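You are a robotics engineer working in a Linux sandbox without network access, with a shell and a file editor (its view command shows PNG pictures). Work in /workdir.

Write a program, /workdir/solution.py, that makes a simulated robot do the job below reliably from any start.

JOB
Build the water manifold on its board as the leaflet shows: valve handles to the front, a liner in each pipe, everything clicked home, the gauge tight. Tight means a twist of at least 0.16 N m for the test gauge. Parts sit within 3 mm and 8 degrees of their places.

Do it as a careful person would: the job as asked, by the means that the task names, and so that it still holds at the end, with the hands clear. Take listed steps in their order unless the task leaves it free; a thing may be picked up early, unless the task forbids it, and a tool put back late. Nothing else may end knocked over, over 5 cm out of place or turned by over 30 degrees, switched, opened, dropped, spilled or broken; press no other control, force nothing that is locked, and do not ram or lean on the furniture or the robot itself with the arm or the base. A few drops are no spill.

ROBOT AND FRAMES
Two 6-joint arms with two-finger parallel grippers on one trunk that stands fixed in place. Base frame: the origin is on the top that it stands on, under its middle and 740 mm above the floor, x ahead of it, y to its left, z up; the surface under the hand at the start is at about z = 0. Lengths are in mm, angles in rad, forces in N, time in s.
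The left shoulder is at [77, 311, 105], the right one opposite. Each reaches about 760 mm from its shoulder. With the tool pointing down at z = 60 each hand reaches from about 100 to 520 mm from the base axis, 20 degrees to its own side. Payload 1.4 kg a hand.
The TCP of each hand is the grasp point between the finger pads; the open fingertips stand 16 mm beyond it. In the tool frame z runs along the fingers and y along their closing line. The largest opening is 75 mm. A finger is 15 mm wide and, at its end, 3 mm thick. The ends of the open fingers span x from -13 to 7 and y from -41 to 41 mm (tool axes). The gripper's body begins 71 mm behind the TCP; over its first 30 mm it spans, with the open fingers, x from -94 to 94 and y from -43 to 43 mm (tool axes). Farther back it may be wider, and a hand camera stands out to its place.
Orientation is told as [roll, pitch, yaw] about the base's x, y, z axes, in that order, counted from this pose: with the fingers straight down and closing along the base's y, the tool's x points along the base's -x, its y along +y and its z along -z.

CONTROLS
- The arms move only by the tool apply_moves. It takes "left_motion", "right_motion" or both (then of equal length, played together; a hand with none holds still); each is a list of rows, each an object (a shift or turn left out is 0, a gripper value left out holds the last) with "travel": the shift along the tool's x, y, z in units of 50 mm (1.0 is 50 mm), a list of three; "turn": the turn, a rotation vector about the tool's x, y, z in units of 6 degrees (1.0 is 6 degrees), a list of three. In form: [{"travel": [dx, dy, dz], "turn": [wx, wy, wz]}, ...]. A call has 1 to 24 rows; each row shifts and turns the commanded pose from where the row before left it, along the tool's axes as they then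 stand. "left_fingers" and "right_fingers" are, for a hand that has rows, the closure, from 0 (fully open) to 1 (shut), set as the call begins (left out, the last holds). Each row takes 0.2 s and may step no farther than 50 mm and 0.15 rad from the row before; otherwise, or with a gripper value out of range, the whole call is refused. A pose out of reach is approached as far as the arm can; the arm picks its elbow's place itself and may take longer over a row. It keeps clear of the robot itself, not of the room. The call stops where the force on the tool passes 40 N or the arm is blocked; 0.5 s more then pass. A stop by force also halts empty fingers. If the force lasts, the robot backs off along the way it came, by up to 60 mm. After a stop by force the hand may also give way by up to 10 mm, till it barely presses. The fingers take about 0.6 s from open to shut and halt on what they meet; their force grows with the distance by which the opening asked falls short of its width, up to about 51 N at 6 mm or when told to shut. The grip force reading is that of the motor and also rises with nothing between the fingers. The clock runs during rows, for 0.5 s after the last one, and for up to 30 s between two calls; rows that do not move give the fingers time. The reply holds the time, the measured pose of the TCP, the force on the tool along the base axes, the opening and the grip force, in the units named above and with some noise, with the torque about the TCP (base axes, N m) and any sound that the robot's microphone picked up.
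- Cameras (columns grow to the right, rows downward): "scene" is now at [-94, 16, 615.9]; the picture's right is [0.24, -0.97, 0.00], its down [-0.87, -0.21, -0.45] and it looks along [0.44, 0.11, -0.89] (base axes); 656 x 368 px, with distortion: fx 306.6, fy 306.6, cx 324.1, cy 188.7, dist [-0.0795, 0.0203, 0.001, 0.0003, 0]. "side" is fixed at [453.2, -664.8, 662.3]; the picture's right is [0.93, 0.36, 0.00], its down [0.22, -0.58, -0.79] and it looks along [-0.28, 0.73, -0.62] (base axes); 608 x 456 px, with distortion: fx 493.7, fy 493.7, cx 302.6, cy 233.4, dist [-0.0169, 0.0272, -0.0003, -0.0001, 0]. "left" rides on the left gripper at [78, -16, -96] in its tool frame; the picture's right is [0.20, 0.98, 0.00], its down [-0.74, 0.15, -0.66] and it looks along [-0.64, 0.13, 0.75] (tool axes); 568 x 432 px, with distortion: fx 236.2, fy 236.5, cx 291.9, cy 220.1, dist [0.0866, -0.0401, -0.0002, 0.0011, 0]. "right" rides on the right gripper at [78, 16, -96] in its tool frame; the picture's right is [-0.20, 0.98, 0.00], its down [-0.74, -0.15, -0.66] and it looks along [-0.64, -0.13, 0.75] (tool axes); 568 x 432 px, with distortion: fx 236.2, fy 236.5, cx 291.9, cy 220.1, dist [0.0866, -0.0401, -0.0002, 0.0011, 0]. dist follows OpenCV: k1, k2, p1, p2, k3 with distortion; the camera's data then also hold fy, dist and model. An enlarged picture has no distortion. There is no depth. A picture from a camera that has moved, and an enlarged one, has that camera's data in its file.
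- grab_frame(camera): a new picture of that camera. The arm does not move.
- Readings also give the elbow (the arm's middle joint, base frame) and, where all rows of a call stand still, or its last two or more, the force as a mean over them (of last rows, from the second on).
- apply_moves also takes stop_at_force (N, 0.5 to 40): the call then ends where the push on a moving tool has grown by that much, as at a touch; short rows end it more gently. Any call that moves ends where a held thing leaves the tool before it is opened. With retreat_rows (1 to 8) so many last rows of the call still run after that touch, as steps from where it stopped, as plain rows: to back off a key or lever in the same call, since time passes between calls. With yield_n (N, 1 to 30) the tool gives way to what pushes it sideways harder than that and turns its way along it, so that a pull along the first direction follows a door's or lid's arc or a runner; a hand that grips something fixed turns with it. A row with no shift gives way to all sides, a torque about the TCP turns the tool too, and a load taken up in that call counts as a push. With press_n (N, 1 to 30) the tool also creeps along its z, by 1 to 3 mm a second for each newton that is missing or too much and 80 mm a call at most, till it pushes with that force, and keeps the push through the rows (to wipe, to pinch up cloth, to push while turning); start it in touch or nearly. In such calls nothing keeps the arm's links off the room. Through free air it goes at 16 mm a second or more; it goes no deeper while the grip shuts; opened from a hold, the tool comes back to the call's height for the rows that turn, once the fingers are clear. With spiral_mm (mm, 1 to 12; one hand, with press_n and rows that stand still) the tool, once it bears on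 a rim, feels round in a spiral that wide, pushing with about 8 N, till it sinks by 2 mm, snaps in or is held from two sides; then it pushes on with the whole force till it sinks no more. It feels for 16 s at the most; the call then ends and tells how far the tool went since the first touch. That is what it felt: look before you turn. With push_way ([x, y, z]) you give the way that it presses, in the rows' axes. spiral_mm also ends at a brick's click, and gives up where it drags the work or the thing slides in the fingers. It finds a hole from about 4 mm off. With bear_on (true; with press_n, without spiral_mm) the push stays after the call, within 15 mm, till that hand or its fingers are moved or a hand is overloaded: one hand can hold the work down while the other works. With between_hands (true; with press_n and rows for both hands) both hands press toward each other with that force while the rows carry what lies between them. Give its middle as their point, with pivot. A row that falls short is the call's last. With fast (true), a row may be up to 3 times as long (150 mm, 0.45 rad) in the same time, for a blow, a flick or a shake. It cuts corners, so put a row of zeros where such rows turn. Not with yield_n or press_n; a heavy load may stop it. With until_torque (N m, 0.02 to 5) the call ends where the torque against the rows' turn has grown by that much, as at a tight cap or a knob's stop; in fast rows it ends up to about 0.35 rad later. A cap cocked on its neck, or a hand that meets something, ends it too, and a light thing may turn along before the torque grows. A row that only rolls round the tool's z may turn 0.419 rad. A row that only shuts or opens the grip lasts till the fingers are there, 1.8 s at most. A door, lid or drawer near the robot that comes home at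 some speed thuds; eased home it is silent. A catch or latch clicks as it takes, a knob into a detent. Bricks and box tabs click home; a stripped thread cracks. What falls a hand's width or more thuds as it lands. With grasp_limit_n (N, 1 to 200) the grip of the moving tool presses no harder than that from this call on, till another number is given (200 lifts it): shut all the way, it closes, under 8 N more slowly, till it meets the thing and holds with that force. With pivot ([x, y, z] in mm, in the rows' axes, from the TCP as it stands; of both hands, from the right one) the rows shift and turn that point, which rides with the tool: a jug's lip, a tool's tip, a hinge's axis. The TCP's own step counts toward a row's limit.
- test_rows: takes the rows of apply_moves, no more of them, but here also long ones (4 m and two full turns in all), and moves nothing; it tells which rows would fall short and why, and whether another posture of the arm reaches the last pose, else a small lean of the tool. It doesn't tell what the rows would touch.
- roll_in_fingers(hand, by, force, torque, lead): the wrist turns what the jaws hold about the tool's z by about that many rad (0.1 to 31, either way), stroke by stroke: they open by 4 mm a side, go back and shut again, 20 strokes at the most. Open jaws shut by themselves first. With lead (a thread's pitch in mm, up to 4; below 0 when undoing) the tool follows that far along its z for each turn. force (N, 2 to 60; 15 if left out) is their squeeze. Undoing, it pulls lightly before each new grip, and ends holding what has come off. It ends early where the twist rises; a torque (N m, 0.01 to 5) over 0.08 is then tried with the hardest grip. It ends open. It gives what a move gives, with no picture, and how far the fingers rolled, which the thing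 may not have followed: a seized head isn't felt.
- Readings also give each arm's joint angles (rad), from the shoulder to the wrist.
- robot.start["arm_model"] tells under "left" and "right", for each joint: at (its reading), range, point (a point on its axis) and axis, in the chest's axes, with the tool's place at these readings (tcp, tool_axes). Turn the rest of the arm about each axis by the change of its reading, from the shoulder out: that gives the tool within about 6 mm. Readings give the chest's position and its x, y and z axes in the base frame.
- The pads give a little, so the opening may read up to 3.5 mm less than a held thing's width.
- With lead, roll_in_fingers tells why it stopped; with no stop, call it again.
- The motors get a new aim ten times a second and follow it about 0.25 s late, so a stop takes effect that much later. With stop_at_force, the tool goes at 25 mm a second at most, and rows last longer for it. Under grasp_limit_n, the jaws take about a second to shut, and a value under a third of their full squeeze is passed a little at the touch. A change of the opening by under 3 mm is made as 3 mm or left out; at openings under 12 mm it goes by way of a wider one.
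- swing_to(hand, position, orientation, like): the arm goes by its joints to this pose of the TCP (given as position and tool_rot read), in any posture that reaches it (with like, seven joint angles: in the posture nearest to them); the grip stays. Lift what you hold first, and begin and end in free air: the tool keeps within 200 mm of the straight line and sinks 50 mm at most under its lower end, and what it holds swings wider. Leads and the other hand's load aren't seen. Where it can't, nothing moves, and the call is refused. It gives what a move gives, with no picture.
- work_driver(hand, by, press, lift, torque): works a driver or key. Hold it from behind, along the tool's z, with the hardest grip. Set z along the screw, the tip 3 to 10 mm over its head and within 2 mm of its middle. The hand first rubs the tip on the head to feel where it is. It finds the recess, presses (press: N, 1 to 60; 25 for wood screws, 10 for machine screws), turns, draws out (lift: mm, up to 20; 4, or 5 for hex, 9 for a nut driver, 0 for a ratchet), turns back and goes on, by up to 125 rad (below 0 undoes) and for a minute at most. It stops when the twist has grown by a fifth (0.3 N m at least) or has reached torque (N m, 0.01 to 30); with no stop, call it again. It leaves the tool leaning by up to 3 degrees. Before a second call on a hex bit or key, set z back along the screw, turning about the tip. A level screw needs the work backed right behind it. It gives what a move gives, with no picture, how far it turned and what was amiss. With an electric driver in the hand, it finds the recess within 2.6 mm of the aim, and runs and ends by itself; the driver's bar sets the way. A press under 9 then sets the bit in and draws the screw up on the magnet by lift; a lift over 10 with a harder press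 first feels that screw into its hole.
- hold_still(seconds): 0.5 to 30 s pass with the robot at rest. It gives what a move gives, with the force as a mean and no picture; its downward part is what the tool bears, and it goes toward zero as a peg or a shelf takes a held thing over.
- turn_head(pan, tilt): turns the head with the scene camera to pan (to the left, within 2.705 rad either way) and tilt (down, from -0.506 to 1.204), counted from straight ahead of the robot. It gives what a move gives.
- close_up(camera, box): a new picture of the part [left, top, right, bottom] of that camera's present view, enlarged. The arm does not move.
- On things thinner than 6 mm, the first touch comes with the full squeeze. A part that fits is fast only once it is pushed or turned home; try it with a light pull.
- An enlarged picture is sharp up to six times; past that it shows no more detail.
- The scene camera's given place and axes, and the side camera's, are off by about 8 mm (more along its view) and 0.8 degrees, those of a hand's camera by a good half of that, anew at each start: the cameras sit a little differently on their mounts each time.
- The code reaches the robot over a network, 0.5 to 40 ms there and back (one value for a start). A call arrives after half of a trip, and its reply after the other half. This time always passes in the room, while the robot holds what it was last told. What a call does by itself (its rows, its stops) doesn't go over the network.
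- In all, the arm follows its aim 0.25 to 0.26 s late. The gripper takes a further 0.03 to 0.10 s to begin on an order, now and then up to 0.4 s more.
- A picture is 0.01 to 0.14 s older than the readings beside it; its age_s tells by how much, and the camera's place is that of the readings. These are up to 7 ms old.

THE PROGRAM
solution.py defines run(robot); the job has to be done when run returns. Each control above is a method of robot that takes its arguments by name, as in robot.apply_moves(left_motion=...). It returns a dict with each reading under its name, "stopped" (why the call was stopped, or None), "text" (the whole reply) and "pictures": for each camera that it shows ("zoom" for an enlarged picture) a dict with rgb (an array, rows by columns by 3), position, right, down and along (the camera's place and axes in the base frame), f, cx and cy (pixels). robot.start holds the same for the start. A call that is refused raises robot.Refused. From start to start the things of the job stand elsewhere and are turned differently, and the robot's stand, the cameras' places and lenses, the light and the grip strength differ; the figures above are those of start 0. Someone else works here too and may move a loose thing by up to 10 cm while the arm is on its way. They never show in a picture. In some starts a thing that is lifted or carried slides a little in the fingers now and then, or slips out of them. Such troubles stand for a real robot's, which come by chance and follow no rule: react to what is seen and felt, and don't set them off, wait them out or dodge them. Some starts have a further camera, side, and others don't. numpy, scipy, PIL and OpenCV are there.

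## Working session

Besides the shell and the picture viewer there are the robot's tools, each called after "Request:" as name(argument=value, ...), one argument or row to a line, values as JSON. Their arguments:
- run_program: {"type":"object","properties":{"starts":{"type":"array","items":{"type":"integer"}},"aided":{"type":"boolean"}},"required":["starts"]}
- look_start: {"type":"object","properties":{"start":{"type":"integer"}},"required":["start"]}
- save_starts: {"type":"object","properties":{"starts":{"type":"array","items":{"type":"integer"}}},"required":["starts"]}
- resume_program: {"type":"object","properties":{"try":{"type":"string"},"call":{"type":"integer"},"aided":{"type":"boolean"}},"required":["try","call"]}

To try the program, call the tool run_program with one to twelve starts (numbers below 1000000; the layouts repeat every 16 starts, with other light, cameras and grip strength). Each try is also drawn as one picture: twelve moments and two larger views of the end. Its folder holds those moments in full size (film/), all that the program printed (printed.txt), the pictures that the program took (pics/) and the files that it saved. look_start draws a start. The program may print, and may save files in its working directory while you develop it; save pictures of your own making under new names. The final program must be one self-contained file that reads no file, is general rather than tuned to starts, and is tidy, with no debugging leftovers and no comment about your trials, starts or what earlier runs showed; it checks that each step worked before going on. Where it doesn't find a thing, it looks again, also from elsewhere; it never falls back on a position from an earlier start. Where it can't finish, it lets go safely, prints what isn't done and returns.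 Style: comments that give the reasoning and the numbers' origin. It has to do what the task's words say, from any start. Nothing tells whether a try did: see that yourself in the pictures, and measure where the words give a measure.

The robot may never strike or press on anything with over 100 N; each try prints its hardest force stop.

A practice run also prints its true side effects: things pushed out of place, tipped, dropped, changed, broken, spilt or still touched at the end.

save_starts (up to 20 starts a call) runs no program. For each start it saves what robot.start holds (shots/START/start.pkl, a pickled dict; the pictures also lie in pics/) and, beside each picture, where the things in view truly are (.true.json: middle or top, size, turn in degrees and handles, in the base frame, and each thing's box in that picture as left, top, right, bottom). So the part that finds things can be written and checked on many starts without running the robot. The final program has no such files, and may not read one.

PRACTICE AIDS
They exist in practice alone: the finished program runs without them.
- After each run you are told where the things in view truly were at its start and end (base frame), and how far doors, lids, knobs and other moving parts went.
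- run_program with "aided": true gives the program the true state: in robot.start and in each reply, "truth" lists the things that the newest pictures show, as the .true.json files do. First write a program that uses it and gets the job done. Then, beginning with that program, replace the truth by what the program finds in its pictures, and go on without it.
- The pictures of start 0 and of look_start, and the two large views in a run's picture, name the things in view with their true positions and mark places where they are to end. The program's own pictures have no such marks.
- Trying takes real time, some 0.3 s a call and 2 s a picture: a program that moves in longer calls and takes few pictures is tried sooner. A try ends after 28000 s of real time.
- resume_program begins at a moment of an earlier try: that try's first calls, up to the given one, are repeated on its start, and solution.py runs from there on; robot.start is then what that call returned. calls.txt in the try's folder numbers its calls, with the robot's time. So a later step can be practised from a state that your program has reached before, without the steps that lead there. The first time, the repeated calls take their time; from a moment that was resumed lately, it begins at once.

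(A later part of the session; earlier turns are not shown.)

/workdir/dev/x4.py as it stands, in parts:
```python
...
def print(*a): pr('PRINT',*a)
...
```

```bash
cd /workdir; wc -l src/*.py; cat src/i_job.py
```

```text
   263 src/a_geo.py
   242 src/b_models.py
    90 src/c_kin.py
   498 src/d_see.py
   136 src/e_room.py
   190 src/f_rig.py
   462 src/g_find.py
   272 src/h_plan.py
   396 src/i_job.py
  2549 total


# ---------------------------------------------------------------------------------------------
# The job
# ---------------------------------------------------------------------------------------------

BAR_WEIGHT = 6.5
SNAPS = ('clamp', 'valve', 'pipe', 'cap')
SMALL = ('pipe', 'liner', 'cap')    # these are aimed by enlarged pictures


def steps():
    """The leaflet's steps: each part, the thing it sits on, and its pose there."""
    yield 'bar', 'board', shift(z=CRADLE_FLOOR)
    yield 'first clamp', 'board', shift(0, PIN_Y, CRADLE_TOP)
    yield 'second clamp', 'board', shift(0, -PIN_Y, CRADLE_TOP)
    yield 'gauge', 'bar', shift(0, PORT_Y, PORT_TOP - GRIPS['gauge'].depth)
    for colour in OUTLETS:
        yield colour + ' valve', 'bar', shift(0, STUB_Y[colour], STUB_TOP - GRIPS['valve'].depth)
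    for kind, under, top in (('pipe', 'valve', 66), ('liner', 'pipe', 83.8), ('cap', 'pipe', 85.3)):
        for colour in OUTLETS:
            yield f'{colour} {kind}', f'{colour} {under}', shift(z=top - GRIPS[kind].depth)


class Job:
    def __init__(self, robot):
        self.rig = Rig(robot)
        self.world = self.rig.world
        self.finder, self.planner = Finder(self.rig), Planner(self.world)
        self.hand = None    # the one at work; the other is parked
        self.move = None    # of the part in hand
        self.origin = None  # the parent and the pose from which that was taken
        self.troubles = Trouble, robot.Refused, np.linalg.LinAlgError
        self.done = []
        self.fast = set()   # the parts that were heard to snap home, and the gauge once tight

    def use(self, hand):
        for other in SIDE:
            if other != hand:
                self.rig.park(other)
        self.hand = hand

    def holds(self, name):
        return self.world.things[name].parent in SIDE

    def held(self, name):
        """A held part's pose in the tool."""
        return inverse(self.world.pose(self.hand)) @ self.world.pose(name)

    def seat(self):
        return self.world.pose(self.move.parent) @ self.move.seat

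    def over(self, name, rise):
        """The tool's pose that has the held part so high over its seat."""
        held = self.held(name)
        left = tilt_in_fingers(held, self.move.grasp) * (1 - self.move.share)
        return self.world.pose(self.move.parent) @ shift(z=rise) @ self.move.seat @ inverse(held @ nudge(left))

    def offset(self, name):
        """Where a part is thought to be, against its seat."""
        pose = inverse(self.world.pose(self.move.parent)) @ self.world.pose(name)
        return np.r_[pose[:3, 3] - self.move.seat[:3, 3], as_six(inverse(self.move.seat) @ pose)[3:]]

    def foot(self, name):
        """The lowest corners of a held part, in the tool."""
        corners = self.world.things[name].shape.corners()
        return carry(self.held(name), corners[corners[:, 2] < 2])

    def height(self, name):
        """How high the highest point of a held part's foot is over its seat."""
        return carry(inverse(self.seat()) @ self.world.pose(self.hand), self.foot(name))[:, 2].max()

    def approach(self, name, parent, seat):
        """Brings a hand over a part, and returns that pose once the part is seen right under it."""
        world, rig = self.world, self.rig
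        seen = False
        for _ in range(8):
            if not self.finder.known(name):
                self.use(None)
                self.finder.look_again(name)
                seen = False
            move = self.move = self.planner.plan(name, parent, seat, self.hand, seen)
            pose = world.pose(name)
            above = self.planner.raised(move.hand, pose @ move.grasp, self.planner.rises(name, pose, pose @ move.grasp)[0])
            off = as_six(inverse(world.pose(move.hand)) @ above)
            if seen and move.hand == self.hand and length(off[:3]) < 30 and length(off[3:]) < 0.45:
                return above
            self.use(move.hand)
            self.planner.failed.append((name, move.hand, above))    # unless the hand gets there and sees the part
            rig.travel(move.hand, posture(move.hand, above), move.width + move.spare)
            seen = self.finder.spot(move.hand, name, seen)
            if seen:
                self.planner.failed.pop()
        raise Trouble(f'the {name} cannot be made out')

    def take(self, name, parent, seat, above):
        """Closes a hand on a part, and lifts it unless it stands in its seat already."""
        world, rig, grip = self.world, self.rig, GRIPS[kind_of(name)]
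        hand, pose, seated = self.hand, world.pose(name), world.things[name].parent == parent
        tool = pose @ self.move.grasp
        self.origin = world.things[name].parent, inverse(world.pose(world.things[name].parent)) @ pose
        if abs(world.opening[hand] - self.move.width - self.move.spare) > 4:
            rig.set_fingers(hand, self.move.width + self.move.spare)
        self.planner.failed.append((name, hand, tool))      # unless the fingers close on it
        rig.steer(hand, above, 25)
        rig.steer(hand, self.planner.lifted(hand, tool, 15), 20)
        miss = rig.servo(hand, tool, 0.7 if kind_of(name) == 'liner' or self.move.spare < SPARE else 1.8, pace=10)
        if length(miss[0]) > 6 or abs(rig.set_fingers(hand, 0) - self.move.width) > 3.8:
            self.finder.astray.add(name)
            raise Trouble(f'the fingers did not close on the {name}')
        self.planner.failed.clear()
        self.finder.end_hunt(name)
        self.finder.astray.discard(name)
        # The flat fingers square the part up and centre it; only its place in their plane stays.
        off = as_six(inverse(world.pose(hand)) @ tool) * [1, 0, 1, 0, 1, 0]
        world.put(name, hand, nudge(off) @ inverse(self.move.grasp), (0, 0, 0, 0, 0, 0.12 * (kind_of(name) == 'valve')))
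        self.finder.loosen(name, 1.5)
        if seated and self.move.parent == parent:
            if len(grip.alike) > 1:
                turn = heading(inverse(world.pose(parent) @ seat) @ pose)
                step = 2 * np.pi / len(grip.alike)
                self.move = self.move._replace(seat=seat @ spin(2, step * round(turn / step)))
            return self.sight(name)
        rig.weight[hand] = BAR_WEIGHT * (name == 'bar')
        rig.steer(hand, self.planner.lifted(hand, tool, 25), 12)
        rig.servo(hand, self.planner.raised(hand, tool, self.planner.rises(name, pose, tool)[1]), 6, pace=25)
        self.finder.held(self.finder.close_up(hand, name, 15) if kind_of(name) in SMALL else rig.view(hand), name)

    def sight(self, name, close=None):
        """Looks at the held part and its seat; failing that, in the other enlargement."""
        close = kind_of(name) in SMALL if close is None else close
        self.finder.shake(self.move.parent)
        seen = self.finder.sight(self.hand, name, close) or self.finder.sight(self.hand, name, not close)
        if not seen and self.move.parent != 'table':
            raise Trouble(f'the {name} or its seat cannot be made out')

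    def keep_aim(self, name):
        aimed = self.planner.aim(name, self.move, (0,))
        if not aimed:
            raise Trouble(f'the {name} has shifted in the fingers')
        self.move = aimed

    def bring(self, name, rise):
        """Carries the held part over its seat, with room to spare should it slide, and looks at both."""
        load = self.world.things[name].shape, self.held(name)
        above = self.planner.raised(self.hand, self.over(name, rise), HOVER)
        self.rig.travel(self.hand, self.rig.reach(self.hand, above), load=load)
        self.sight(name, False)
        self.keep_aim(name)

    def enter(self, name):
        """Gets the held part's foot into its seat. Where it lands on the rim, it is lifted and aimed anew."""
        rig, hand, mouth = self.rig, self.hand, GRIPS[kind_of(name)].depth
        # A miss that the pictures do not show lies along the line of sight, and is searched for there.
        way = unit((self.seat() - self.world.pose(hand + ' camera'))[:3, 3] * [1, 1, 0])
        for aside in shift(*np.outer(way, [0, 0, 1.3, -1.3, 2.6, -2.6, 3.9, 0])):
            rig.servo(hand, aside @ self.over(name, mouth + 5), 1.5, self.foot(name))
            self.sight(name)
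            if kind_of(name) in SMALL:
                self.finder.cross_check(name)
            self.keep_aim(name)
            rig.servo(hand, aside @ self.over(name, mouth + 2.5), 0.6, self.foot(name))
            for rise in (mouth - 3, mouth - 8):
                rig.steer(hand, aside @ self.over(name, rise), 4, free=False)
            if name == 'bar':
                # The cradles' end walls have no lead-in: an end that lands on one is slid off it.
                for along in (0, 4, -4, 0):
                    rig.steer(hand, shift(*along * self.seat()[:3, 1]) @ self.over(name, 14), 4, free=False)
            self.sight(name)
            if self.height(name) < mouth - (4.5 if name == 'bar' else 2.5):
                return
        raise Trouble(f'the {name} does not enter its seat')

    def lower(self, name):
        """Lowers the held part till it is home or holds the hand up. A liner falls the rest of the way."""
        lowest = 6 if kind_of(name) == 'liner' and self.move.parent != 'table' else -4
        for rise in np.arange(self.offset(name)[2] - 7, lowest - 5, -7):
            self.rig.steer(self.hand, self.over(name, max(rise, lowest)), 4, free=False)
            if self.offset(name)[2] > rise + 5:
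                break

    def let_go(self, name):
        """Opens the fingers with the arm slack, and draws the hand up and clear."""
        world, rig, hand, kind = self.world, self.rig, self.hand, kind_of(name)
        rig.weight[hand] = 0.0
        rig.play(hand, [rig.lead(hand, world.q[hand], 0.5)] * 2)
        proud = kind in SNAPS and name not in self.fast and self.move.parent != 'table'
        world.put(name, self.move.parent, self.move.seat @ shift(z=proud * max(0, self.offset(name)[2])),
                  (0.4, 0.4, 2, 0.008, 0.008, 0.1 * (kind == 'valve')))
        for touched in (name, name, self.move.parent):
            self.finder.shake(touched)
        rig.set_fingers(hand, self.move.width + 12)
        top = carry(world.pose(name), world.things[name].shape.corners())[:, 2].max()
        tool = world.pose(hand)
        rig.steer(hand, shift(z=12) @ tool, 8)
        rig.steer(hand, self.planner.raised(hand, tool, max(top, Room.LOOSE_TOP) + 30 - tool[2, 3]), 20)

    def set_down(self, name):
        self.bring(name, 15)
        self.lower(name)
        self.let_go(name)
        self.world.doubt(self.world.things[name].slot, (2, 2, 0, 0, 0, 0))
        if name not in self.finder.LOOSE or lean(self.move.seat) > 0.1:     # it may roll, or fall off its narrow foot
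            self.finder.astray.add(name)

    def screw(self):
        """Screws the gauge in, stroke by stroke, and tightens it."""
        world, rig, hand = self.world, self.rig, self.hand
        level = list(PITCHES).index(0)
        seat = self.seat()
        tools = seat @ shift(z=2) @ grasps(GRIPS['gauge'])[level]
        free = np.isfinite(self.planner.seating(Room(world, hand, ['gauge', *SIDE]), 'gauge', seat @ grasps(GRIPS['gauge'])[level]))
        # A stroke goes clockwise over the longest run of headings that the arm has room for.
        joined = free & np.roll(free, 1) & (abs(np.diff(posture(hand, tools)[np.arange(-1, len(tools)), 5])) < 1)
        runs = [np.argmin(np.roll(joined, -1 - i)[::-1]) for i in range(len(tools))]
        first, stroke = tools[np.argmax(runs)], max(runs) * 15 * DEG
        if stroke < 0.5:
            raise Trouble('there is no room to turn the gauge')

        def turn(start, end, push=0.0):
            """Turns the tool clockwise about the port. Returns the twist, by the lag of the wrist's roll."""
            angles = np.linspace(start, end, int(abs(end - start) / 0.13) + 2)[1:]
            lag = rig.follow(hand, seat @ spin(2, -angles) @ inverse(seat) @ first, push)
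            return SIDE[hand] * lag[5] * STIFFNESS[5] / 1000

        def regrip(angle, squeeze):
            rig.set_fingers(hand, GRIPS['gauge'].width + 12)
            turn(angle, 0)
            rig.servo(hand, first, 1.5)
            if abs(rig.set_fingers(hand, 0, squeeze) - GRIPS['gauge'].width) > 4:
                raise Trouble('the gauge is out of its port')

        world.put('gauge', 'bar', self.move.seat, (0.3, 0.3, 0.5, 0.008, 0.008, 0))
        angle = (heading(first) - heading(world.pose(hand)) + 0.2) % (2 * np.pi) - 0.2
        # The thread has four turns. A grip of 8 N slips at about 0.25 N m, which ends the free run
        # gently; one of 20 N slips at about 0.55 N m, well over the twist asked for and friction.
        for _ in range(int(6 * 2 * np.pi / stroke) + 3):
            regrip(angle, 8)
            angle = stroke
            if turn(0, stroke, 2) > 0.15:
                regrip(angle, 20)
                twists = []
                for angle in np.arange(0.1, 0.51, 0.1):
                    twists.append(turn(angle - 0.1, angle))
                if max(twists) > 0.35:
                    return self.fast.add('gauge')
        raise Trouble('the gauge does not get tight')

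    def is_home(self, name):
        """Judges a part that has just been looked at. Half the allowed turn leaves room for the look's own error."""
        if self.world.things[name].parent != self.move.parent or self.move.parent == 'table':
            return False
        if kind_of(name) in ('bar', 'liner'):   # the clamps and the caps only snap home with these right down
            return abs(self.offset(name)[2]) < 4
        return name in self.fast and (kind_of(name) != 'valve' or abs(self.offset(name)[5]) < 4 * DEG)

    def check(self, name):
        """Looks at a part that was let go. Tells whether it is home."""
        view = self.finder.close_up(self.hand, name, 10, 30) if kind_of(name) in SMALL else self.rig.view(self.hand)
        if name in self.finder.settle(view, self.finder.in_sight(view, name)) or name in self.fast:
            return self.is_home(name)
        self.finder.astray.add(name)
        return False

    def advance(self, name, parent, seat, misses):
        """Takes a part on by one move, from wherever it is. Tells whether it is then home."""
        kind = kind_of(name)
        if not self.holds(name):
            above = self.approach(name, parent, seat)
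            if self.is_home(name):
                return True
            self.take(name, parent, seat, above)
        snaps = self.rig.snaps
        carried = self.move.parent == 'table' or self.height(name) > GRIPS[kind].depth or length(self.offset(name)[:2]) > 8
        if carried:
            aimed = misses < 2 and self.move.seat is not None and self.planner.aim(name, self.move, GRIPS[kind].alike)
            self.move = aimed or self.planner.rest(name, self.move)
            if self.move.parent == 'table':
                self.set_down(name)
                return False
            self.bring(name, GRIPS[kind].depth)
            self.enter(name)
        if name == 'gauge':
            self.screw()
        else:
            self.lower(name)
            # A hand that leans far would push askew, so it first takes the part anew in its seat.
            if kind in SNAPS and name not in self.fast and not (carried and lean(self.move.grasp) < 143 * DEG):
                self.rig.press(self.hand, self.over(name, 0), snaps)
            if self.rig.snaps > snaps:
                self.fast.add(name)
        self.let_go(name)
        return self.check(name)

    def back_off(self, name):
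        """After a failure the hand goes straight up till it is clear, with the part if it holds it."""
        world, rig, hand = self.world, self.rig, self.hand
        if self.holds(name) and name in self.fast:
            return self.let_go(name)
        load = (world.things[name].shape, self.held(name)) if self.holds(name) else None
        if not load:
            rig.set_fingers(hand, max(world.opening[hand], self.move.width + self.move.spare))
        rises = np.arange(0, 130, 10)
        poses = self.planner.raised(hand, np.array([world.pose(hand)] * len(rises)), rises)
        true = posture(hand, poses)
        within = np.flatnonzero(joint_room(true) > 0)
        if len(within):
            gaps = np.minimum(*Room(world, hand).clearance(true[within], world.opening[hand], load, Room.LOOSE_TOP))
            rig.servo(hand, poses[within[np.minimum(gaps, 12).argmax()]], 4, pace=10)

    def mark_slip(self, name, parent, seat):
        """A part that has slipped is taken to be in its seat if it was over that, else where it came from."""
        over_seat = length((inverse(self.world.pose(parent) @ seat) @ self.world.pose(self.hand))[:2, 3]) < 20
        self.world.put(name, *((parent, seat) if over_seat else self.origin), (1, 1, 1, 0.02, 0.02, 0))
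        self.finder.astray.add(name)

    def fit(self, name, parent, seat):
        """Tries to get a part from where it lies to its seat. One that keeps missing is set down and taken anew."""
        misses = troubles = 0
        for _ in range(14):
            try:
                if self.advance(name, parent, seat, misses):
                    return True
                misses = 0
            except self.troubles as trouble:
                print(f'Trying again: {trouble}.')
                if isinstance(trouble, Slip):
                    self.mark_slip(name, parent, seat)
                misses, troubles = (misses + 1) * self.holds(name), troubles + 1
                self.calmly(self.back_off, name)
            if troubles > 3 and not self.holds(name):
                return False
        raise Trouble(f'the {name} could not be fitted')

    def push_home(self, name):
        """Pushes on a clamp with the shut fingers, as the gauge leaves no room to grip it."""
        world, rig = self.world, self.rig
        hand, grasp = self.planner.pushing(name)
        self.use(hand)
        above = self.planner.raised(hand, world.pose(name) @ grasp, GRIPS['hump'].depth + HOVER)
        rig.travel(hand, rig.reach(hand, above), 1)
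        world.doubt(world.things[name].slot, (0, 0, 2, 0, 0, 0))
        view = rig.view(hand)
        self.finder.settle(view, self.finder.in_sight(view, name))
        rig.servo(hand, shift(z=6) @ world.pose(name) @ grasp, 1.5)
        rig.press(hand, world.pose(name) @ grasp, rig.snaps)
        rig.steer(hand, above, 12)

    def do_step(self, parts):
        """Fits the parts of one step. One that gives trouble waits, as its neighbours may be in its way."""
        for _ in range(len(parts) + 4):
            name, parent, seat = parts.pop(0)
            if self.fit(name, parent, seat):
                self.done.append(name)
            else:
                if not parts and self.world.things[name].parent == 'table':
                    self.finder.forget(name)    # it may have been mistaken
                parts.append((name, parent, seat))
            # A sideways push on a tall part rolls the bar, which can lever a clamp off its catch.
            if self.rig.popped:
                self.rig.popped = False
                for clamp in (part for part in self.done if kind_of(part) == 'clamp'):
                    self.calmly(self.push_home, clamp)
            if not parts:
                return
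        raise Trouble(f'the {parts[0][0]} could not be fitted')

    def build(self):
        self.finder.survey()
        for _, parts in groupby(steps(), lambda step: kind_of(step[0])):
            self.do_step(list(parts))

    def give_up(self):
        for name in [name for name, _, _ in steps() if self.holds(name)]:
            self.move = self.planner.rest(name, self.move)
            self.set_down(name)

    def calmly(self, action, *arguments):
        """Does what can be done of an action that only clears up."""
        try:
            if self.hand:
                action(*arguments)
        except self.troubles as trouble:
            print(f'While clearing up: {trouble}.')


def run(robot):
    job = Job(robot)
    try:
        job.build()
    except job.troubles as trouble:
        print(f'Stopping: {trouble}.')
        job.calmly(job.give_up)
    job.calmly(job.use, None)
    left = [name for name, _, _ in steps() if name not in job.done]
    print('Not fitted: ' + ', '.join(left) + '.' if left else 'The manifold is built.')
```

```bash
cd /workdir; cat src/g_find.py
```

```text
# ---------------------------------------------------------------------------------------------
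# Finding things
# ---------------------------------------------------------------------------------------------

def kind_of(name):
    return name.split()[-1]


def grid(region, step):
    """Points on the table in a region (x0, x1, y0, y1)."""
    x, y = np.meshgrid(np.arange(*region[:2], step), np.arange(*region[2:], step))
    return np.c_[x.ravel(), y.ravel(), np.zeros(x.size)]


def around(point, reach):
    return point[0] - reach, point[0] + reach, point[1] - reach, point[1] + reach


RACKS = ('pipe rack', 'liner rack', 'holder')
# A guess at a thing's pose on a parent that has held up in a view, and where its middle then is.
Lead = namedtuple('Lead', 'merit match parent pose place')


class Finder:
    # Grid step and headings to try. The fixtures face the robot; loose things may lie anyhow.
    GRIDS = {
        'board': (8, np.arange(-20, 21, 2.5)), 'leaflet': (9, np.arange(-36, 37, 3)),
        'rack': (5, np.arange(-20, 21, 4)), 'bar': (6, np.arange(-180, 180, 3)),
        'clamp': (3, np.arange(0, 180, 10)), 'valve': (3, np.arange(0, 360, 60)),
        'gauge': (3, [0]), 'cap': (2.5, [0]), 'pipe': (2.5, [0]), 'liner': (2, [0]),
    }
    # For a part that may have fallen: the step in heading, the tilts at which it rests on a flat top, those at
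    # which it may lean on something, and the turns about its axis. A valve rolls till its handle touches.
    FALLS = {
        'bar': (4, (0, 90), (), (0, 180)), 'clamp': (15, (0, 90, 162), (25,), (0, 90)),
        'valve': (15, (0, 90, 180), (25, 50, 70, 110), (103, 257)), 'pipe': (10, (0, 90), (25, 50, 70, 110), (0,)),
        'gauge': (24, (52, 90, 180), (0, 25, 70, 110, 135), (0,)),
        'cap': (24, (0, 90, 180), (25, 50, 70, 110, 135, 160), (0,)),
        'liner': (24, (0, 84, 180), (25, 50, 110, 135, 160), (0,)),
    }
    SURE = 1.6      # the merit that a part in plain view reaches
    LOOSE = ['bar', 'first clamp', 'second clamp'] + [f'{c} {kind}' for kind in ('valve', 'cap') for c in OUTLETS]

    def __init__(self, rig):
        self.rig, self.world = rig, rig.world
        shapes = {'board': board_shape(), 'leaflet': leaflet_shape(), 'bar': bar_shape(),
                  'pipe rack': rack_shape('wood', 20, 24), 'liner rack': rack_shape('brown', 17, 14),
                  'gauge': gauge_shape(), 'holder': holder_shape(),
                  'first clamp': clamp_shape(), 'second clamp': clamp_shape()}
        for colour in OUTLETS:
            shapes.update({colour + ' valve': valve_shape(colour), colour + ' pipe': pipe_shape(colour),
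                           colour + ' liner': liner_shape(), colour + ' cap': cap_shape(colour)})
        for name, shape in shapes.items():
            self.world.add(name, shape)
        self.boxes = self.first_seen = None     # the head camera's tiles, and what they showed in the survey
        self.astray = set()     # the parts that may lie anyhow
        self.stands = {name: [(parent, seat)] for name, parent, seat in steps()}    # what they may have dropped into
        self.hunts = {}         # for each lost part, the leads that are still to be followed
        self.empty = {name: [] for name in self.stands}     # where close looks did not find them

    def known(self, name):
        return self.world.things[name].parent is not None

    def free_spot(self, name, pose, parent=None):
        """Whether a thing could be at this pose without being inside another than its parent, or a cap's liner."""
        middle = self.world.things[name].shape.middle(pose)
        for other, shape, at, _ in self.world.screens(self.world.frames()):
            if other not in (name, parent) and (kind_of(name), kind_of(other)) != ('cap', 'liner'):
                point = inverse(at) @ np.r_[middle, 1]
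                if any(np.all(solid.planes @ point < 0) for solid in shape.solids):
                    return False
        return True

    def turn_to_handle(self, view, name, frames):
        """The turn about a valve's axis after which its handle meets most of its colour."""
        pose, camera = frames[name][0], frames[view.camera + ' camera'][0]
        *body, ring = self.world.things[name].shape.solids[:4]
        turns = spin(2, np.arange(0, 360, 3) * DEG)
        # Points toward the outer face; the inner one mirrors the brass.
        handle = np.array([(HANDLE_X - 1, y, z) for y in range(-7, 8, 2) for z in range(26, 60, 4)])
        points = carry(turns, handle).reshape(-1, 3)
        eye = (inverse(pose) @ camera)[:3, 3]
        # The ring and the leaflet may have the same colour; what is before them tells nothing either.
        beyond = 3 * points - 2 * eye
        blind = np.any([ring.hides(eye, beyond, 1)] + [solid.hides(eye, points, 0) for solid in body], 0)
        for other, shape, at, grow in self.world.screens(frames, view.camera):
            if other != name:
                ends = beyond if other == 'leaflet' else points
                blind |= shape.hides((inverse(at) @ camera)[:3, 3], carry(inverse(at) @ pose, ends), grow)
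        pixels = view.pixels(carry(inverse(camera) @ pose, points))
        tint = view.look_up(view.colour_maps(1), list(COLOURS).index(name.split()[0]), pixels)
        scores = ((tint - 0.4) * ~blind).reshape(len(turns), -1).sum(1)
        return turns[sum(np.roll(scores, k) for k in range(-2, 3)).argmax()]

    def try_pose(self, name, view, parent, pose, spread):
        self.world.put(name, parent, pose, spread)
        if parent in SIDE:
            self.loosen(name, 3)
        elif kind_of(name) == 'valve' and abs(pose[2, 2]) < 0.8:
            self.world.doubt(self.world.things[name].slot, (0, 0, 0, 0, 0, 0.25))
        return self.world.fit(view, [name])

    def leads(self, name, guesses, edges=0.0, odd=0.0):
        """Fits each guess (view, parent, pose, spread), and returns those that meet this share of their edges.

        Guesses at odd poses have so much less merit, and have to fit better.
        """
        world, thing, leads = self.world, self.world.things[name], []
        for view, parent, pose, spread in guesses:
            match = self.try_pose(name, view, parent, pose, spread)
            if kind_of(name) == 'valve' and parent == 'table' and abs(pose[2, 2]) > 0.8 and match.good(name):
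                turn = self.turn_to_handle(view, name, world.frames(match.state))
                pose = pose @ spin(2, match.state[thing.slot][5]) @ turn
                match = self.try_pose(name, view, parent, pose, (*spread[:5], 0.06))
            if (match.good(name) or (parent in SIDE and match.sound(name))) and match.edges[name] > edges + odd / 2:
                fitted = world.frames(match.state)[name][0]
                if self.free_spot(name, fitted, parent):
                    leads.append(Lead(match.merit(name) - odd, match, parent, pose, thing.shape.middle(fitted)))
        thing.parent = None
        return leads

    def choose(self, name, leads, least=0.0):
        """Takes the best lead for true, if it has this merit."""
        best = max(leads, key=lambda lead: lead.merit, default=None)
        if best is None or best.merit <= least:
            return False
        self.world.things[name].parent, self.world.things[name].pose = best.parent, best.pose
        self.world.accept(best.match)
        return True

    def candidates(self, name, views, places, turns, count, unheeded=()):
        """The views and poses that score best for a thing, away from the unheeded things."""
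        world = self.world
        world.things[name].parent = None
        found = [(score, view, pose) for view in views
                 for score, pose in world.scan(world.without(view, unheeded), world.things[name].shape, places, turns,
                                               self.GRIDS[kind_of(name)][0], count + 1)
                 if self.free_spot(name, pose)]
        found.sort(key=lambda entry: -entry[0])
        return [(view, pose) for score, view, pose in found[:count] if score > 0.75 * found[0][0]]

    def search(self, name, views, region, least=0.0):
        """Looks for a thing that stands upright somewhere in a region of the table."""
        step, yaws = self.GRIDS[kind_of(name)]
        places = grid(region, step) + GAUGE_REST * (name == 'gauge') * UP
        # The place is left wide open, so that it does not pull on the camera's errors.
        spread = (4 * step, 4 * step, 0.1, 0.002, 0.002, (yaws[1] - yaws[0]) * DEG if len(yaws) > 1 else 0)
        count = 12 if name == 'white cap' else 4    # any bright patch of the table passes for white
        found = self.candidates(name, views, places, spin(2, np.array(yaws) * DEG), count)
        return self.choose(name, self.leads(name, [(view, 'table', pose, spread) for view, pose in found]), least)

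    def fallen(self, name, views, region, edges=0.0):
        """Leads to a part that has dropped into its rack or seat, onto the bare table, or else anyhow on the fixtures."""
        world, shape, kind = self.world, self.world.things[name].shape, kind_of(name)
        pace, rests, leanings, rolls = self.FALLS[kind]

        def turns(tilts):
            counts = np.int32(360 / pace * np.sin(np.array(tilts) * DEG) ** shape.is_round) + 1
            return shape.grounded(np.concatenate([spin(2, np.arange(n) * 2 * np.pi / n) @ spin(1, tilt * DEG) @ spin(2, roll * DEG)
                                                  for tilt, n in zip(tilts, counts) for roll in rolls]))

        spread = (0.7, 0.7, 3, 0.02, 0.02, 0.3 * (kind == 'valve'))
        leads = self.leads(name, [(view, *stand, spread) for stand in self.stands[name] for view in views], edges, 0.15)
        places = grid(region, self.GRIDS[kind][0])
        # Other parts, and the leaflet's pictures, pass for this one; on the bare table so may bits of the fixtures.
        others = [other for other in [*world.things, *SIDE] if other not in ('board', *RACKS)]
        places[:, 2] = Room(world, 'left', others).tops(places)
        for tilts, top, unheeded in ((rests, 1, ['board', *RACKS, *others]), (rests + leanings, 60, others)):
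            for view, pose in self.candidates(name, views, places[places[:, 2] < top], turns(sorted(tilts)), 10, unheeded):
                leans, raised = round(lean(pose) / DEG) not in rests, carry(pose, shape.corners())[:, 2].min() > 1
                spread = (7, 7, 7, 0.2, 0.2, 0.2) if leans else (7, 7, 1.5, 0.06, 0.06, 0.2)
                leads += self.leads(name, [(view, 'table', pose, spread)], edges, 0.15 * leans + 0.15 * raised)
            if any(lead.merit > self.SURE and not self.was_empty(name, lead.place) for lead in leads):
                break
        return leads

    def was_empty(self, name, place):
        return any(length(place - other) < 30 for other in self.empty[name])

    def inspect(self, view, name, place):
        """Makes out how a part lies near a place: in a hand's whole view, then in an enlarged picture."""
        world = self.world
        self.astray.add(name)
        leads = [lead for lead in self.fallen(name, [view], around(place, 130))
                 if not self.was_empty(name, lead.place) or length(lead.place - place) < 30]
        if self.choose(name, leads, 1.2):
            # Enlarged, a part meets over 70 % of its edges; a shiny valve some fewer.
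            middle, close = world.middle(name), self.close_up(view.camera, name, 18)
            if self.choose(name, self.fallen(name, [close], around(middle, 24), 0.6 if kind_of(name) == 'valve' else 0.68), 1.3):
                if world.things[name].parent == 'table':
                    # One picture gives its distance poorly, but it has to touch what it lies on.
                    points = carry(world.pose(name), world.things[name].shape.skin(5))
                    tops = Room(world, 'left', [name, *SIDE]).tops(points)
                    lowest = np.argmin(points[:, 2] - tops)
                    if abs(points[lowest, 2] - tops[lowest]) < 6:
                        world.observe_height(name, points[lowest], tops[lowest])
                return True
            self.empty[name].append(middle)
        self.empty[name].append(place)
        return False

    def share_in(self, view, name, frames):
        camera = frames[view.camera + ' camera'][0]
        return view.shows(carry(inverse(camera) @ frames[name][0], self.world.things[name].shape.skin(16))).mean()

    def in_sight(self, view, wanted=None):
        """The wanted thing, and those known that a view shows large enough to be told from chance edges."""
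        world, frames = self.world, self.world.frames()
        eye = frames[view.camera + ' camera'][0][:3, 3]
        return [name for name, thing in world.things.items() if name == wanted or (
                name in frames and thing.slot and thing.parent not in SIDE and name not in ('leaflet', 'holder')
                and self.share_in(view, name, frames) > 0.1
                and view.focal[0] * np.ptp(thing.shape.corners(), axis=0).max()
                > 28 * length(thing.shape.middle(frames[name][0]) - eye))]

    def settle(self, view, names, again=True):
        """Fixes the camera by these things together. Returns those that are where they were thought."""
        dropped = []
        for _ in range(3):
            if not names:
                break
            match = self.world.fit(view, names)
            sound = [name for name in names if match.sound(name)]
            amiss = [name for name in names if name not in sound and match.shown[name] > 0.12]
            if sound and not amiss:
                if match.strain < 7:
                    self.world.accept(match)
                    # With the camera fixed, things that stand a little off are easier to find.
                    return sound + self.settle(view, dropped * again, False)
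                for name in sound:
                    self.shake(name)
            names, dropped = sound, dropped + amiss
        return []

    def fit_fingers(self, view):
        """The fingers, which always show, tell how the camera sits on the hand."""
        names = [f'{view.camera} finger {sign}' for sign in (-1, 1)]
        match = self.world.fit(view, names)
        if all(match.good(name) for name in names):
            self.world.accept(match)

    def find_board(self):
        for pan in (None, 0.0, 0.6, -0.6):
            if pan is not None:
                self.rig.call('turn_head', pan=pan, tilt=0.95)
            if self.search('board', [self.rig.view('scene')], (120, 460, -450, 450)):
                return
        raise Trouble('the board is not to be seen')

    def table_area(self):
        middle = self.world.pose('board')[1, 3]
        return 20, 590, middle - 580, middle + 580

    def fill_racks(self, tiles):
        """Finds each colour's pipe. The liners are all alike, and are looked at as they are taken."""
        spread = (0.6, 0.6, 0.3, 0.012, 0.012, 0)     # they have play in their holes
        frames = self.world.frames()
        view = max(tiles, key=lambda tile: self.share_in(tile, 'pipe rack', frames))
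        for colour, hole in zip(OUTLETS, RACK_HOLES):
            self.world.put(colour + ' liner', 'liner rack', shift(0, hole, LINER_REST), spread)
        for name in (colour + ' pipe' for colour in sorted(OUTLETS, key='white'.__eq__)):
            holes = [shift(0, hole, PIPE_REST) for hole in RACK_HOLES]
            holes = [pose for pose in holes if self.free_spot(name, frames['pipe rack'][0] @ pose)]
            if not self.known(name) and not self.choose(name, self.leads(name, [(view, 'pipe rack', pose, spread) for pose in holes])):
                self.stands[name][1:] = [('pipe rack', pose) for pose in holes]

    def outlooks(self):
        """Views, each whole and in tiles: the head's of the job's area, then the hands' of what the shoulders hide."""
        rig, middle = self.rig, self.world.pose('board')[1, 3]
        tile = np.array([(x, y, z) for x in (-130, 130) for y in (-200, 200) for z in (0, 60)], float)
        for hand in SIDE:
            rig.park(hand)
        whole = rig.view('scene')
        self.settle(whole, ['board'])
        self.boxes = self.boxes or [rig.box('scene', tile + [x, middle + y, 0]) for y in (0, 360, -360) for x in (170, 390)]
        tiles = [rig.enlarged('scene', box) for box in self.boxes]
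        for view in tiles[:2]:
            self.settle(view, ['board'])
        yield whole, tiles
        for hand in sorted(SIDE, key=lambda hand: SIDE[hand] * middle):
            for yaw in (-1.1, -0.6, 0.1, 0.9):
                stance = np.r_[yaw, PEERING]
                if np.min(Room(self.world, hand).clearance(stance[None], 75)) < 15:
                    continue
                try:
                    rig.park(hand, stance)
                except Trouble:
                    continue
                view = rig.view(hand)
                self.settle(view, self.in_sight(view))
                yield view, [view]
            rig.park(hand)

    def survey(self):
        """Finds everything with the head camera."""
        world = self.world
        for hand in SIDE:
            self.fit_fingers(self.rig.view(hand, self.rig.robot.start['pictures'][hand]))
            self.rig.park(hand)
        self.find_board()
        middle = world.pose('board')[1, 3]
        self.rig.call('turn_head', pan=float(np.arctan2(middle, 400)), tilt=0.95)
        large = {'leaflet': (330, 560, middle - 200, middle + 200), 'bar': (100, 520, middle - 250, middle + 250)}

        def all_found(whole, tiles, least):
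            for name in [*large, 'pipe rack', 'liner rack', 'gauge'] + self.LOOSE[1:]:
                if not self.known(name):
                    self.search(name, [whole] if name in large else tiles, large.get(name, self.table_area()),
                                least * (name in self.LOOSE))
            if self.known('pipe rack') and self.known('liner rack'):
                self.fill_racks(tiles)
            return all(self.known(name) for name in ['leaflet', 'red liner', 'gauge'] + self.LOOSE)

        # A match that falls well short of a sure one may be false, and is the last resort.
        outlooks = self.outlooks()
        first = next(outlooks)
        self.first_seen = [tile.rgb for tile in first[1]]
        found = all_found(*first, 1.5) or any(all_found(*views, 1.5) for views in outlooks)
        for hand in SIDE:
            self.rig.park(hand)
        if not found:
            all_found(*first, 0)
        if self.known('gauge'):
            # The holder, which the gauge all but hides, takes over its place and the doubt about it.
            gauge, holder = world.things['gauge'], world.things['holder']
            holder.parent, holder.pose = 'table', gauge.pose @ shift(z=-GAUGE_REST)
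            holder.slot, gauge.slot = gauge.slot, holder.slot
            world.put('gauge', 'holder', shift(z=GAUGE_REST), (0.6, 0.6, 0.3, 0.005, 0.005, 0))
        for name, thing in world.things.items():
            if thing.parent == 'table' and name != 'board':
                # From so far off, the models' errors alone misplace a thing by some millimetres.
                world.doubt(thing.slot, (2, 2, 0, 0, 0, 0.005))
            elif thing.parent in RACKS:
                self.stands[name].append((thing.parent, thing.pose))

    def hunt(self, name):
        """Leads to a lost part from one view after another: sure ones at once, the best others at the end."""
        others = []
        for whole, tiles in self.outlooks():
            # What has changed since the survey comes first.
            for views in [[whole]] if name == 'bar' or whole.camera in SIDE else [
                    [tile.changed_since(earlier) for tile, earlier in zip(tiles, self.first_seen)], tiles]:
                leads = sorted(self.fallen(name, views, self.table_area()), key=lambda lead: -lead.merit)
                yield from (lead for lead in leads if lead.merit > self.SURE)
                others += [lead._replace(match=None) for lead in leads if lead.merit > 1.15]
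        # A part that sits in a hole hardly shows from afar.
        for parent, pose in self.stands[name]:
            yield Lead(0, None, parent, pose, self.world.things[name].shape.middle(self.world.pose(parent) @ pose))
        others.sort(key=lambda lead: -lead.merit)
        yield from islice((lead for lead in others if not self.was_empty(name, lead.place)), 4)

    def look_again(self, name):
        """Takes a lost part to be at the next lead that has not been followed. When they run out, it starts afresh."""
        self.astray.add(name)
        leads = self.hunts.setdefault(name, self.hunt(name))
        lead = next((lead for lead in leads if not self.was_empty(name, lead.place)), None)
        for hand in SIDE:
            self.rig.park(hand)
        if lead is None:
            self.end_hunt(name)
            raise Trouble(f'the {name} is not to be found')
        aside = (lead.place - self.world.things[name].shape.middle(lead.pose)) * (lead.parent == 'table')
        self.world.put(name, lead.parent, shift(*aside) @ lead.pose, (3, 3, 1, 0.02, 0.02, 0.1))

    def forget(self, name):
        self.empty[name].append(self.world.middle(name))
        self.world.things[name].parent = None

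    def end_hunt(self, name):
        self.hunts.pop(name, None)
        self.empty[name].clear()

    def spot(self, hand, name, seen):
        """Takes a close look at a part before it is picked up, and at what stands next to it."""
        world, rack = self.world, self.world.things[name].parent
        view, place = self.rig.view(hand), world.middle(name)
        loose = [other for other in self.in_sight(view, name)
                 if other in self.LOOSE and world.things[other].parent == 'table' and other not in self.astray]
        for other in loose:
            world.doubt(world.things[other].slot, (1, 1, 0, 0, 0, 0.1 * (kind_of(other) == 'valve')))
        sound = self.settle(view, self.in_sight(view, name))
        if rack in RACKS and name not in sound:
            world.doubt(world.things[rack].slot, (3, 6, 0, 0, 0, 0.02))
            sound += self.settle(view, [other for other in self.in_sight(view, name) if rack in (other, world.things[other].parent)])
        for other in loose:
            was = world.pose(other)
            # A neighbour matters only where the fingers could meet it, and may be too hidden to be found.
            if other == name or (other not in sound and length(was[:3, 3] - place) < 110 and world.fit(view, [other]).shown[other] > 0.5):
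                if not any(self.search(other, [view], around(was[:2, 3], reach)) for reach in (25, 130)) and other != name:
                    world.put(other, 'table', was, (3, 3, 0, 0, 0, 0.1))
        if name not in self.astray and (self.known(name) if name in loose else name in sound):
            return True
        # A fallen part that has just been made out may be half hidden from where the hand takes it.
        trusted = seen and name in self.astray and (name in sound or world.fit(view, [name]).shown[name] < 0.5)
        kept = world.keep(name)
        if self.inspect(view, name, place):
            return True
        if trusted:
            world.restore(name, kept)
            self.empty[name] = [other for other in self.empty[name] if length(other - place) > 30]
        return trusted

    def loosen(self, name, by):
        """A held part may shift and swivel in the plane of the fingers, hardly across it."""
        world, thing = self.world, self.world.things[name]
        # A liner hangs by its thin flange, which lets it rock every way.
        turns = (0.04, 0.06, 0.04) if kind_of(name) == 'liner' else (0.004, 0.03, 0.004)
        pads = shift(GRIPS[kind_of(name)].pad[0], 0, GRIPS[kind_of(name)].pad[1])
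        world.doubt(thing.slot, by * np.array([1, 0.15, 1, *turns]), inverse(thing.pose) @ pads)
        world.doubt(thing.slot, (0, 0, 0, 0, 0, 0.03 * by * (kind_of(name) == 'valve')))

    def shake(self, name):
        """Valves and pipes have a degree or so of play in their seats, and lean anew when touched."""
        if kind_of(name) in ('valve', 'pipe') and self.world.things[name].parent != 'table':
            play = 0.012 if kind_of(name) == 'pipe' else 0.005
            self.world.doubt(self.world.things[name].slot, (0, 0, 0, play, play, 0))

    def held(self, view, name):
        """Finds a part in the fingers, where it may have slid and swivelled. Tells whether it was seen."""
        world, thing, hand = self.world, self.world.things[name], view.camera
        self.loosen(name, 0.7)
        match = world.fit(view, [name])
        if match.sound(name) and match.edges[name] > 0.72 and match.strain < 3.5:
            world.accept(match)
            return True
        kept = world.keep(name)
        tool, point = world.pose(hand), np.array(GRIPS[kind_of(name)].point, float)
        was = inverse(tool) @ world.pose(name)
        x, z = np.meshgrid(np.arange(-24, 17, 2.0), np.arange(-12, 33, 2.0))
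        places = carry(tool, np.c_[x.ravel(), 0 * x.ravel() + carry(was, point[None])[0, 1], z.ravel()])
        turns = tool @ spin(1, np.arange(-48, 49, 4) * DEG) @ was
        turns[:, :3, 3] = -turns[:, :3, :3] @ point
        poses = [was] + [inverse(tool) @ pose for _, pose in world.scan(view, thing.shape, places, turns, 2, 3)]
        # Another pose has to fit clearly better than the one that is known.
        least, edges = np.array([match.merit(name), match.edges[name]]) + 0.1 if match.sound(name) else (0, 0)
        if self.choose(name, self.leads(name, [(view, hand, pose, np.zeros(6)) for pose in poses], edges), least):
            return True
        world.restore(name, kept)
        if match.sound(name):
            world.accept(match)
        return match.sound(name)

    def close_up(self, camera, name, margin, below=0):
        """An enlarged picture of a thing, with a margin round it and so much more of what is under it."""
        corners = carry(self.world.pose(name), self.world.things[name].shape.corners())
        box = margin * np.array([(x, y, z) for x in (-1, 1) for y in (-1, 1) for z in (-1 - below / margin, 1)])
        return self.rig.enlarged(camera, self.rig.box(camera, (corners[:, None] + box).reshape(-1, 3)))

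    def sight(self, hand, name, close):
        """Looks at a held part together with the things under it. Tells whether both were seen."""
        view = self.close_up(hand, name, 8, 22) if close else self.rig.view(hand)
        return all([self.settle(view, self.in_sight(view)), self.held(view, name)])

    def cross_check(self, name):
        """A hand's camera judges distance poorly; the head's sees a held part from another side."""
        self.world.doubt(self.world.slots['scene camera'], (1.5, 1.5, 1.5, 0.002, 0.002, 0.002))
        view = self.close_up('scene', name, 8, 60)
        if self.settle(view, self.in_sight(view)):
            self.loosen(name, 0.4)
            self.settle(view, [name])
```

```bash
cd /workdir; cat o.sh; awk '$1>=303&&$1<=336' runs/051_start153/out.txt | cut -c1-210 | head -70
```

```text
#!/bin/bash
# o.sh run[_startN] [width]: the log without the fine print
d=runs/$1; [ -d $d ] || d=$(ls -d runs/$1* | head -1)
grep -v "  fit \|  steer \|checkpoint\|  push " /workdir/$d/out.txt | sed 's/true@[0-9]* //g; s/\.0\([], ]\)/\1/g; s/  */ /g; s/\[ /[/g' | cut -c1-${2:-170}
303  586    fit left strain 2.3 board 38/87/97; bar 60/78/87; pipe rack 46/88/93; liner rack 27/92/90; gauge 96/86/97; first clamp 35/64/94; second clamp 75/86/95; red valve 100/69/86; red pipe 21/47/42; blue v
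303  586    fit left strain 2.2 board 38/88/97; bar 60/79/87; pipe rack 46/88/93; liner rack 27/92/90; gauge 96/86/97; first clamp 35/66/94; second clamp 75/86/95; red valve 100/70/86; blue valve 100/75/83; whi
303  586    fit left strain 0.5 red pipe 21/50/42
303  586 HOME blue valve off [ 0.5  0.1 -1.2 -1.8 10.2  5. ] 
303  586 == checkpoint blue valve done
303  586 plan white valve left 1.20 pitch 15 bar 
305  590    fit left strain 3.7 board 14/77/83; bar 7/76/83; gauge 40/75/50; first clamp 54/84/96; white valve 100/89/88
305  590    fit left strain 0.6 white valve 100/90/88
305  590    fit left strain 0.8 white valve 100/67/83
305  590    fit left strain 0.6 white valve 100/66/83
305  590    fit left strain 1.0 white valve 100/66/82
305  590 plan white valve left 3.55 pitch 25 bar 
307  596    fit left strain 2.9 board 20/56/61; bar 20/65/94; pipe rack 96/92/93; gauge 90/62/97; first clamp 60/74/60; red valve 83/46/61; red pipe 50/44/7; blue valve 13/44/61; white valve 100/77/51; white pi
307  596    fit left strain 2.1 board 20/57/61; bar 20/66/94; pipe rack 96/91/91; gauge 90/62/97; first clamp 60/75/60; red valve 83/48/62; white valve 100/77/51; white pipe 82/69/90
307  596    fit left strain 2.2 red pipe 50/39/7; blue valve 14/48/44; orange pipe 52/37/7
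307  596    fit left strain 0.6 white valve 100/90/74
307  596    fit left strain 0.6 white valve 100/75/88
307  596    fit left strain 0.6 white valve 100/77/82
307  596    fit left strain 0.6 white valve 100/75/88
307  596 plan white valve right 6.83 pitch 40 bar 
313  626    fit right strain 1.6 board 9/75/50; first clamp 76/80/88; white valve 100/69/65; orange valve 100/69/58
313  626    fit right strain 0.9 white valve 100/80/83
313  626    fit right strain 0.9 white valve 100/74/65
313  626    fit right strain 0.8 white valve 100/79/65
313  626    fit right strain 0.9 white valve 100/73/66
313  626 plan white valve left 3.08 pitch 15 bar 
319  651    fit left strain 2.2 board 12/87/75; gauge 18/84/50; first clamp 38/89/95; white valve 100/90/86
319  651    fit left strain 0.7 white valve 100/90/86
319  651    fit left strain 0.8 white valve 100/65/83
319  651    fit left strain 0.7 white valve 100/65/81
319  651    fit left strain 1.1 white valve 100/66/81
319  651    fit left strain 0.7 white valve 100/65/82
319  651    fit left strain 1.0 white valve 100/66/81
319  651 plan white valve left 3.10 pitch 20 bar 
321  658    fit left strain 4.2 board 29/77/37; bar 15/64/92; pipe rack 96/76/95; liner rack 59/50/78; gauge 90/61/97; first clamp 50/58/74; red valve 35/60/52; red pipe 51/30/7; blue pipe 49/58/12; white valve
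321  658    fit left strain 3.3 board 29/78/37; bar 15/64/92; pipe rack 96/78/95; liner rack 59/50/76; gauge 90/61/97; first clamp 50/59/74; red valve 35/57/52; white valve 100/79/49; white pipe 82/61/88; orang
321  658    fit left strain 3.3 board 29/78/37; bar 15/64/92; pipe rack 96/77/95; liner rack 59/49/76; gauge 90/60/97; first clamp 50/58/74; red valve 34/55/52; white valve 100/73/53; white pipe 82/61/88; orang
321  658    fit left strain 3.2 red pipe 51/30/7; blue pipe 49/58/12; orange valve 31/79/68
321  658    fit left strain 1.3 orange valve 33/76/51
321  658    fit left strain 0.2 white valve 100/82/82
321  658    fit left strain 0.5 white valve 100/70/72
321  658    fit left strain 0.2 white valve 100/72/64
321  658    fit left strain 0.4 white valve 100/71/71
321  658 plan white valve right 5.82 pitch 35 bar 
327  683    fit right strain 1.5 board 9/70/50; first clamp 80/81/92; white valve 100/70/57; orange valve 100/71/63
327  683    fit right strain 1.2 white valve 100/86/88
327  683    fit right strain 1.8 white valve 100/73/63
327  683 plan white valve left 3.01 pitch 15 bar 
333  708    fit left strain 1.3 board 15/78/83; bar 6/72/87; gauge 35/74/50; first clamp 53/87/96; white valve 100/90/90
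333  708    fit left strain 0.6 white valve 100/89/90
333  708    fit left strain 1.3 white valve 100/67/85
333  708    fit left strain 0.7 white valve 100/70/86
333  708    fit left strain 0.8 white valve 100/67/86
333  708 plan white valve left 3.14 pitch 15 bar 
335  714    fit left strain 2.0 board 7/78/50; first clamp 39/41/87; white valve 100/64/56; orange valve 54/82/83
335  714    fit left strain 2.0 white valve 100/64/56; orange valve 54/84/73
335  714    fit left strain 1.2 first clamp 39/61/87
335  714    fit left strain 0.5 white valve 100/78/83
335  714    fit left strain 1.9 white valve 100/68/88
335  714    fit left strain 0.8 white valve 100/77/90
335  714    fit left strain 2.3 white valve 100/67/88
335  714 PRINT Trying again: the white valve cannot be made out.
```

```bash
cd /workdir; cat dev/fits.py; export OMP_NUM_THREADS=1; python3 dev/fits.py 051_start153 3 520 305 307 313 319 321 335; grep -n "white valve" runs/051_start153/out.txt | grep -v "  fit " | cut -c1-200 | sed -n 1,8p; python3 - <<'E'
import json,glob
for f in glob.glob('runs/051_start153/*'):
    if not f.endswith(('.jpg','.pkl')): print(f)
E
```

```text
exec(open('/workdir/dev/lib.py').read())
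run=sys.argv[1]; ns=[int(a) for a in sys.argv[4:]]; ims=[]
for n in ns:
    f=f'{rundir(run)}/fit_{n:03d}.jpg'
    if os.path.exists(f):
        m=cv2.imread(f); cv2.putText(m,str(n),(10,40),0,1.3,(0,255,255),3); ims.append(m)
mont(ims,int(sys.argv[2]),'tmp_a.png',int(sys.argv[3]))
200:303  586 plan white valve left 1.20 pitch 15 bar 
206:305  590 plan white valve left 3.55 pitch 25 bar 
214:307  596 plan white valve right 6.83 pitch 40 bar 
220:313  626 plan white valve left 3.08 pitch 15 bar 
228:319  651 plan white valve left 3.10 pitch 20 bar 
238:321  658 plan white valve right 5.82 pitch 35 bar 
242:327  683 plan white valve left 3.01 pitch 15 bar 
248:333  708 plan white valve left 3.14 pitch 15 bar 
runs/051_start153/film
runs/051_start153/calls.txt
runs/051_start153/solution.py
runs/051_start153/printed.txt
runs/051_start153/out.txt
runs/051_start153/pics
runs/051_start153/film.png
```

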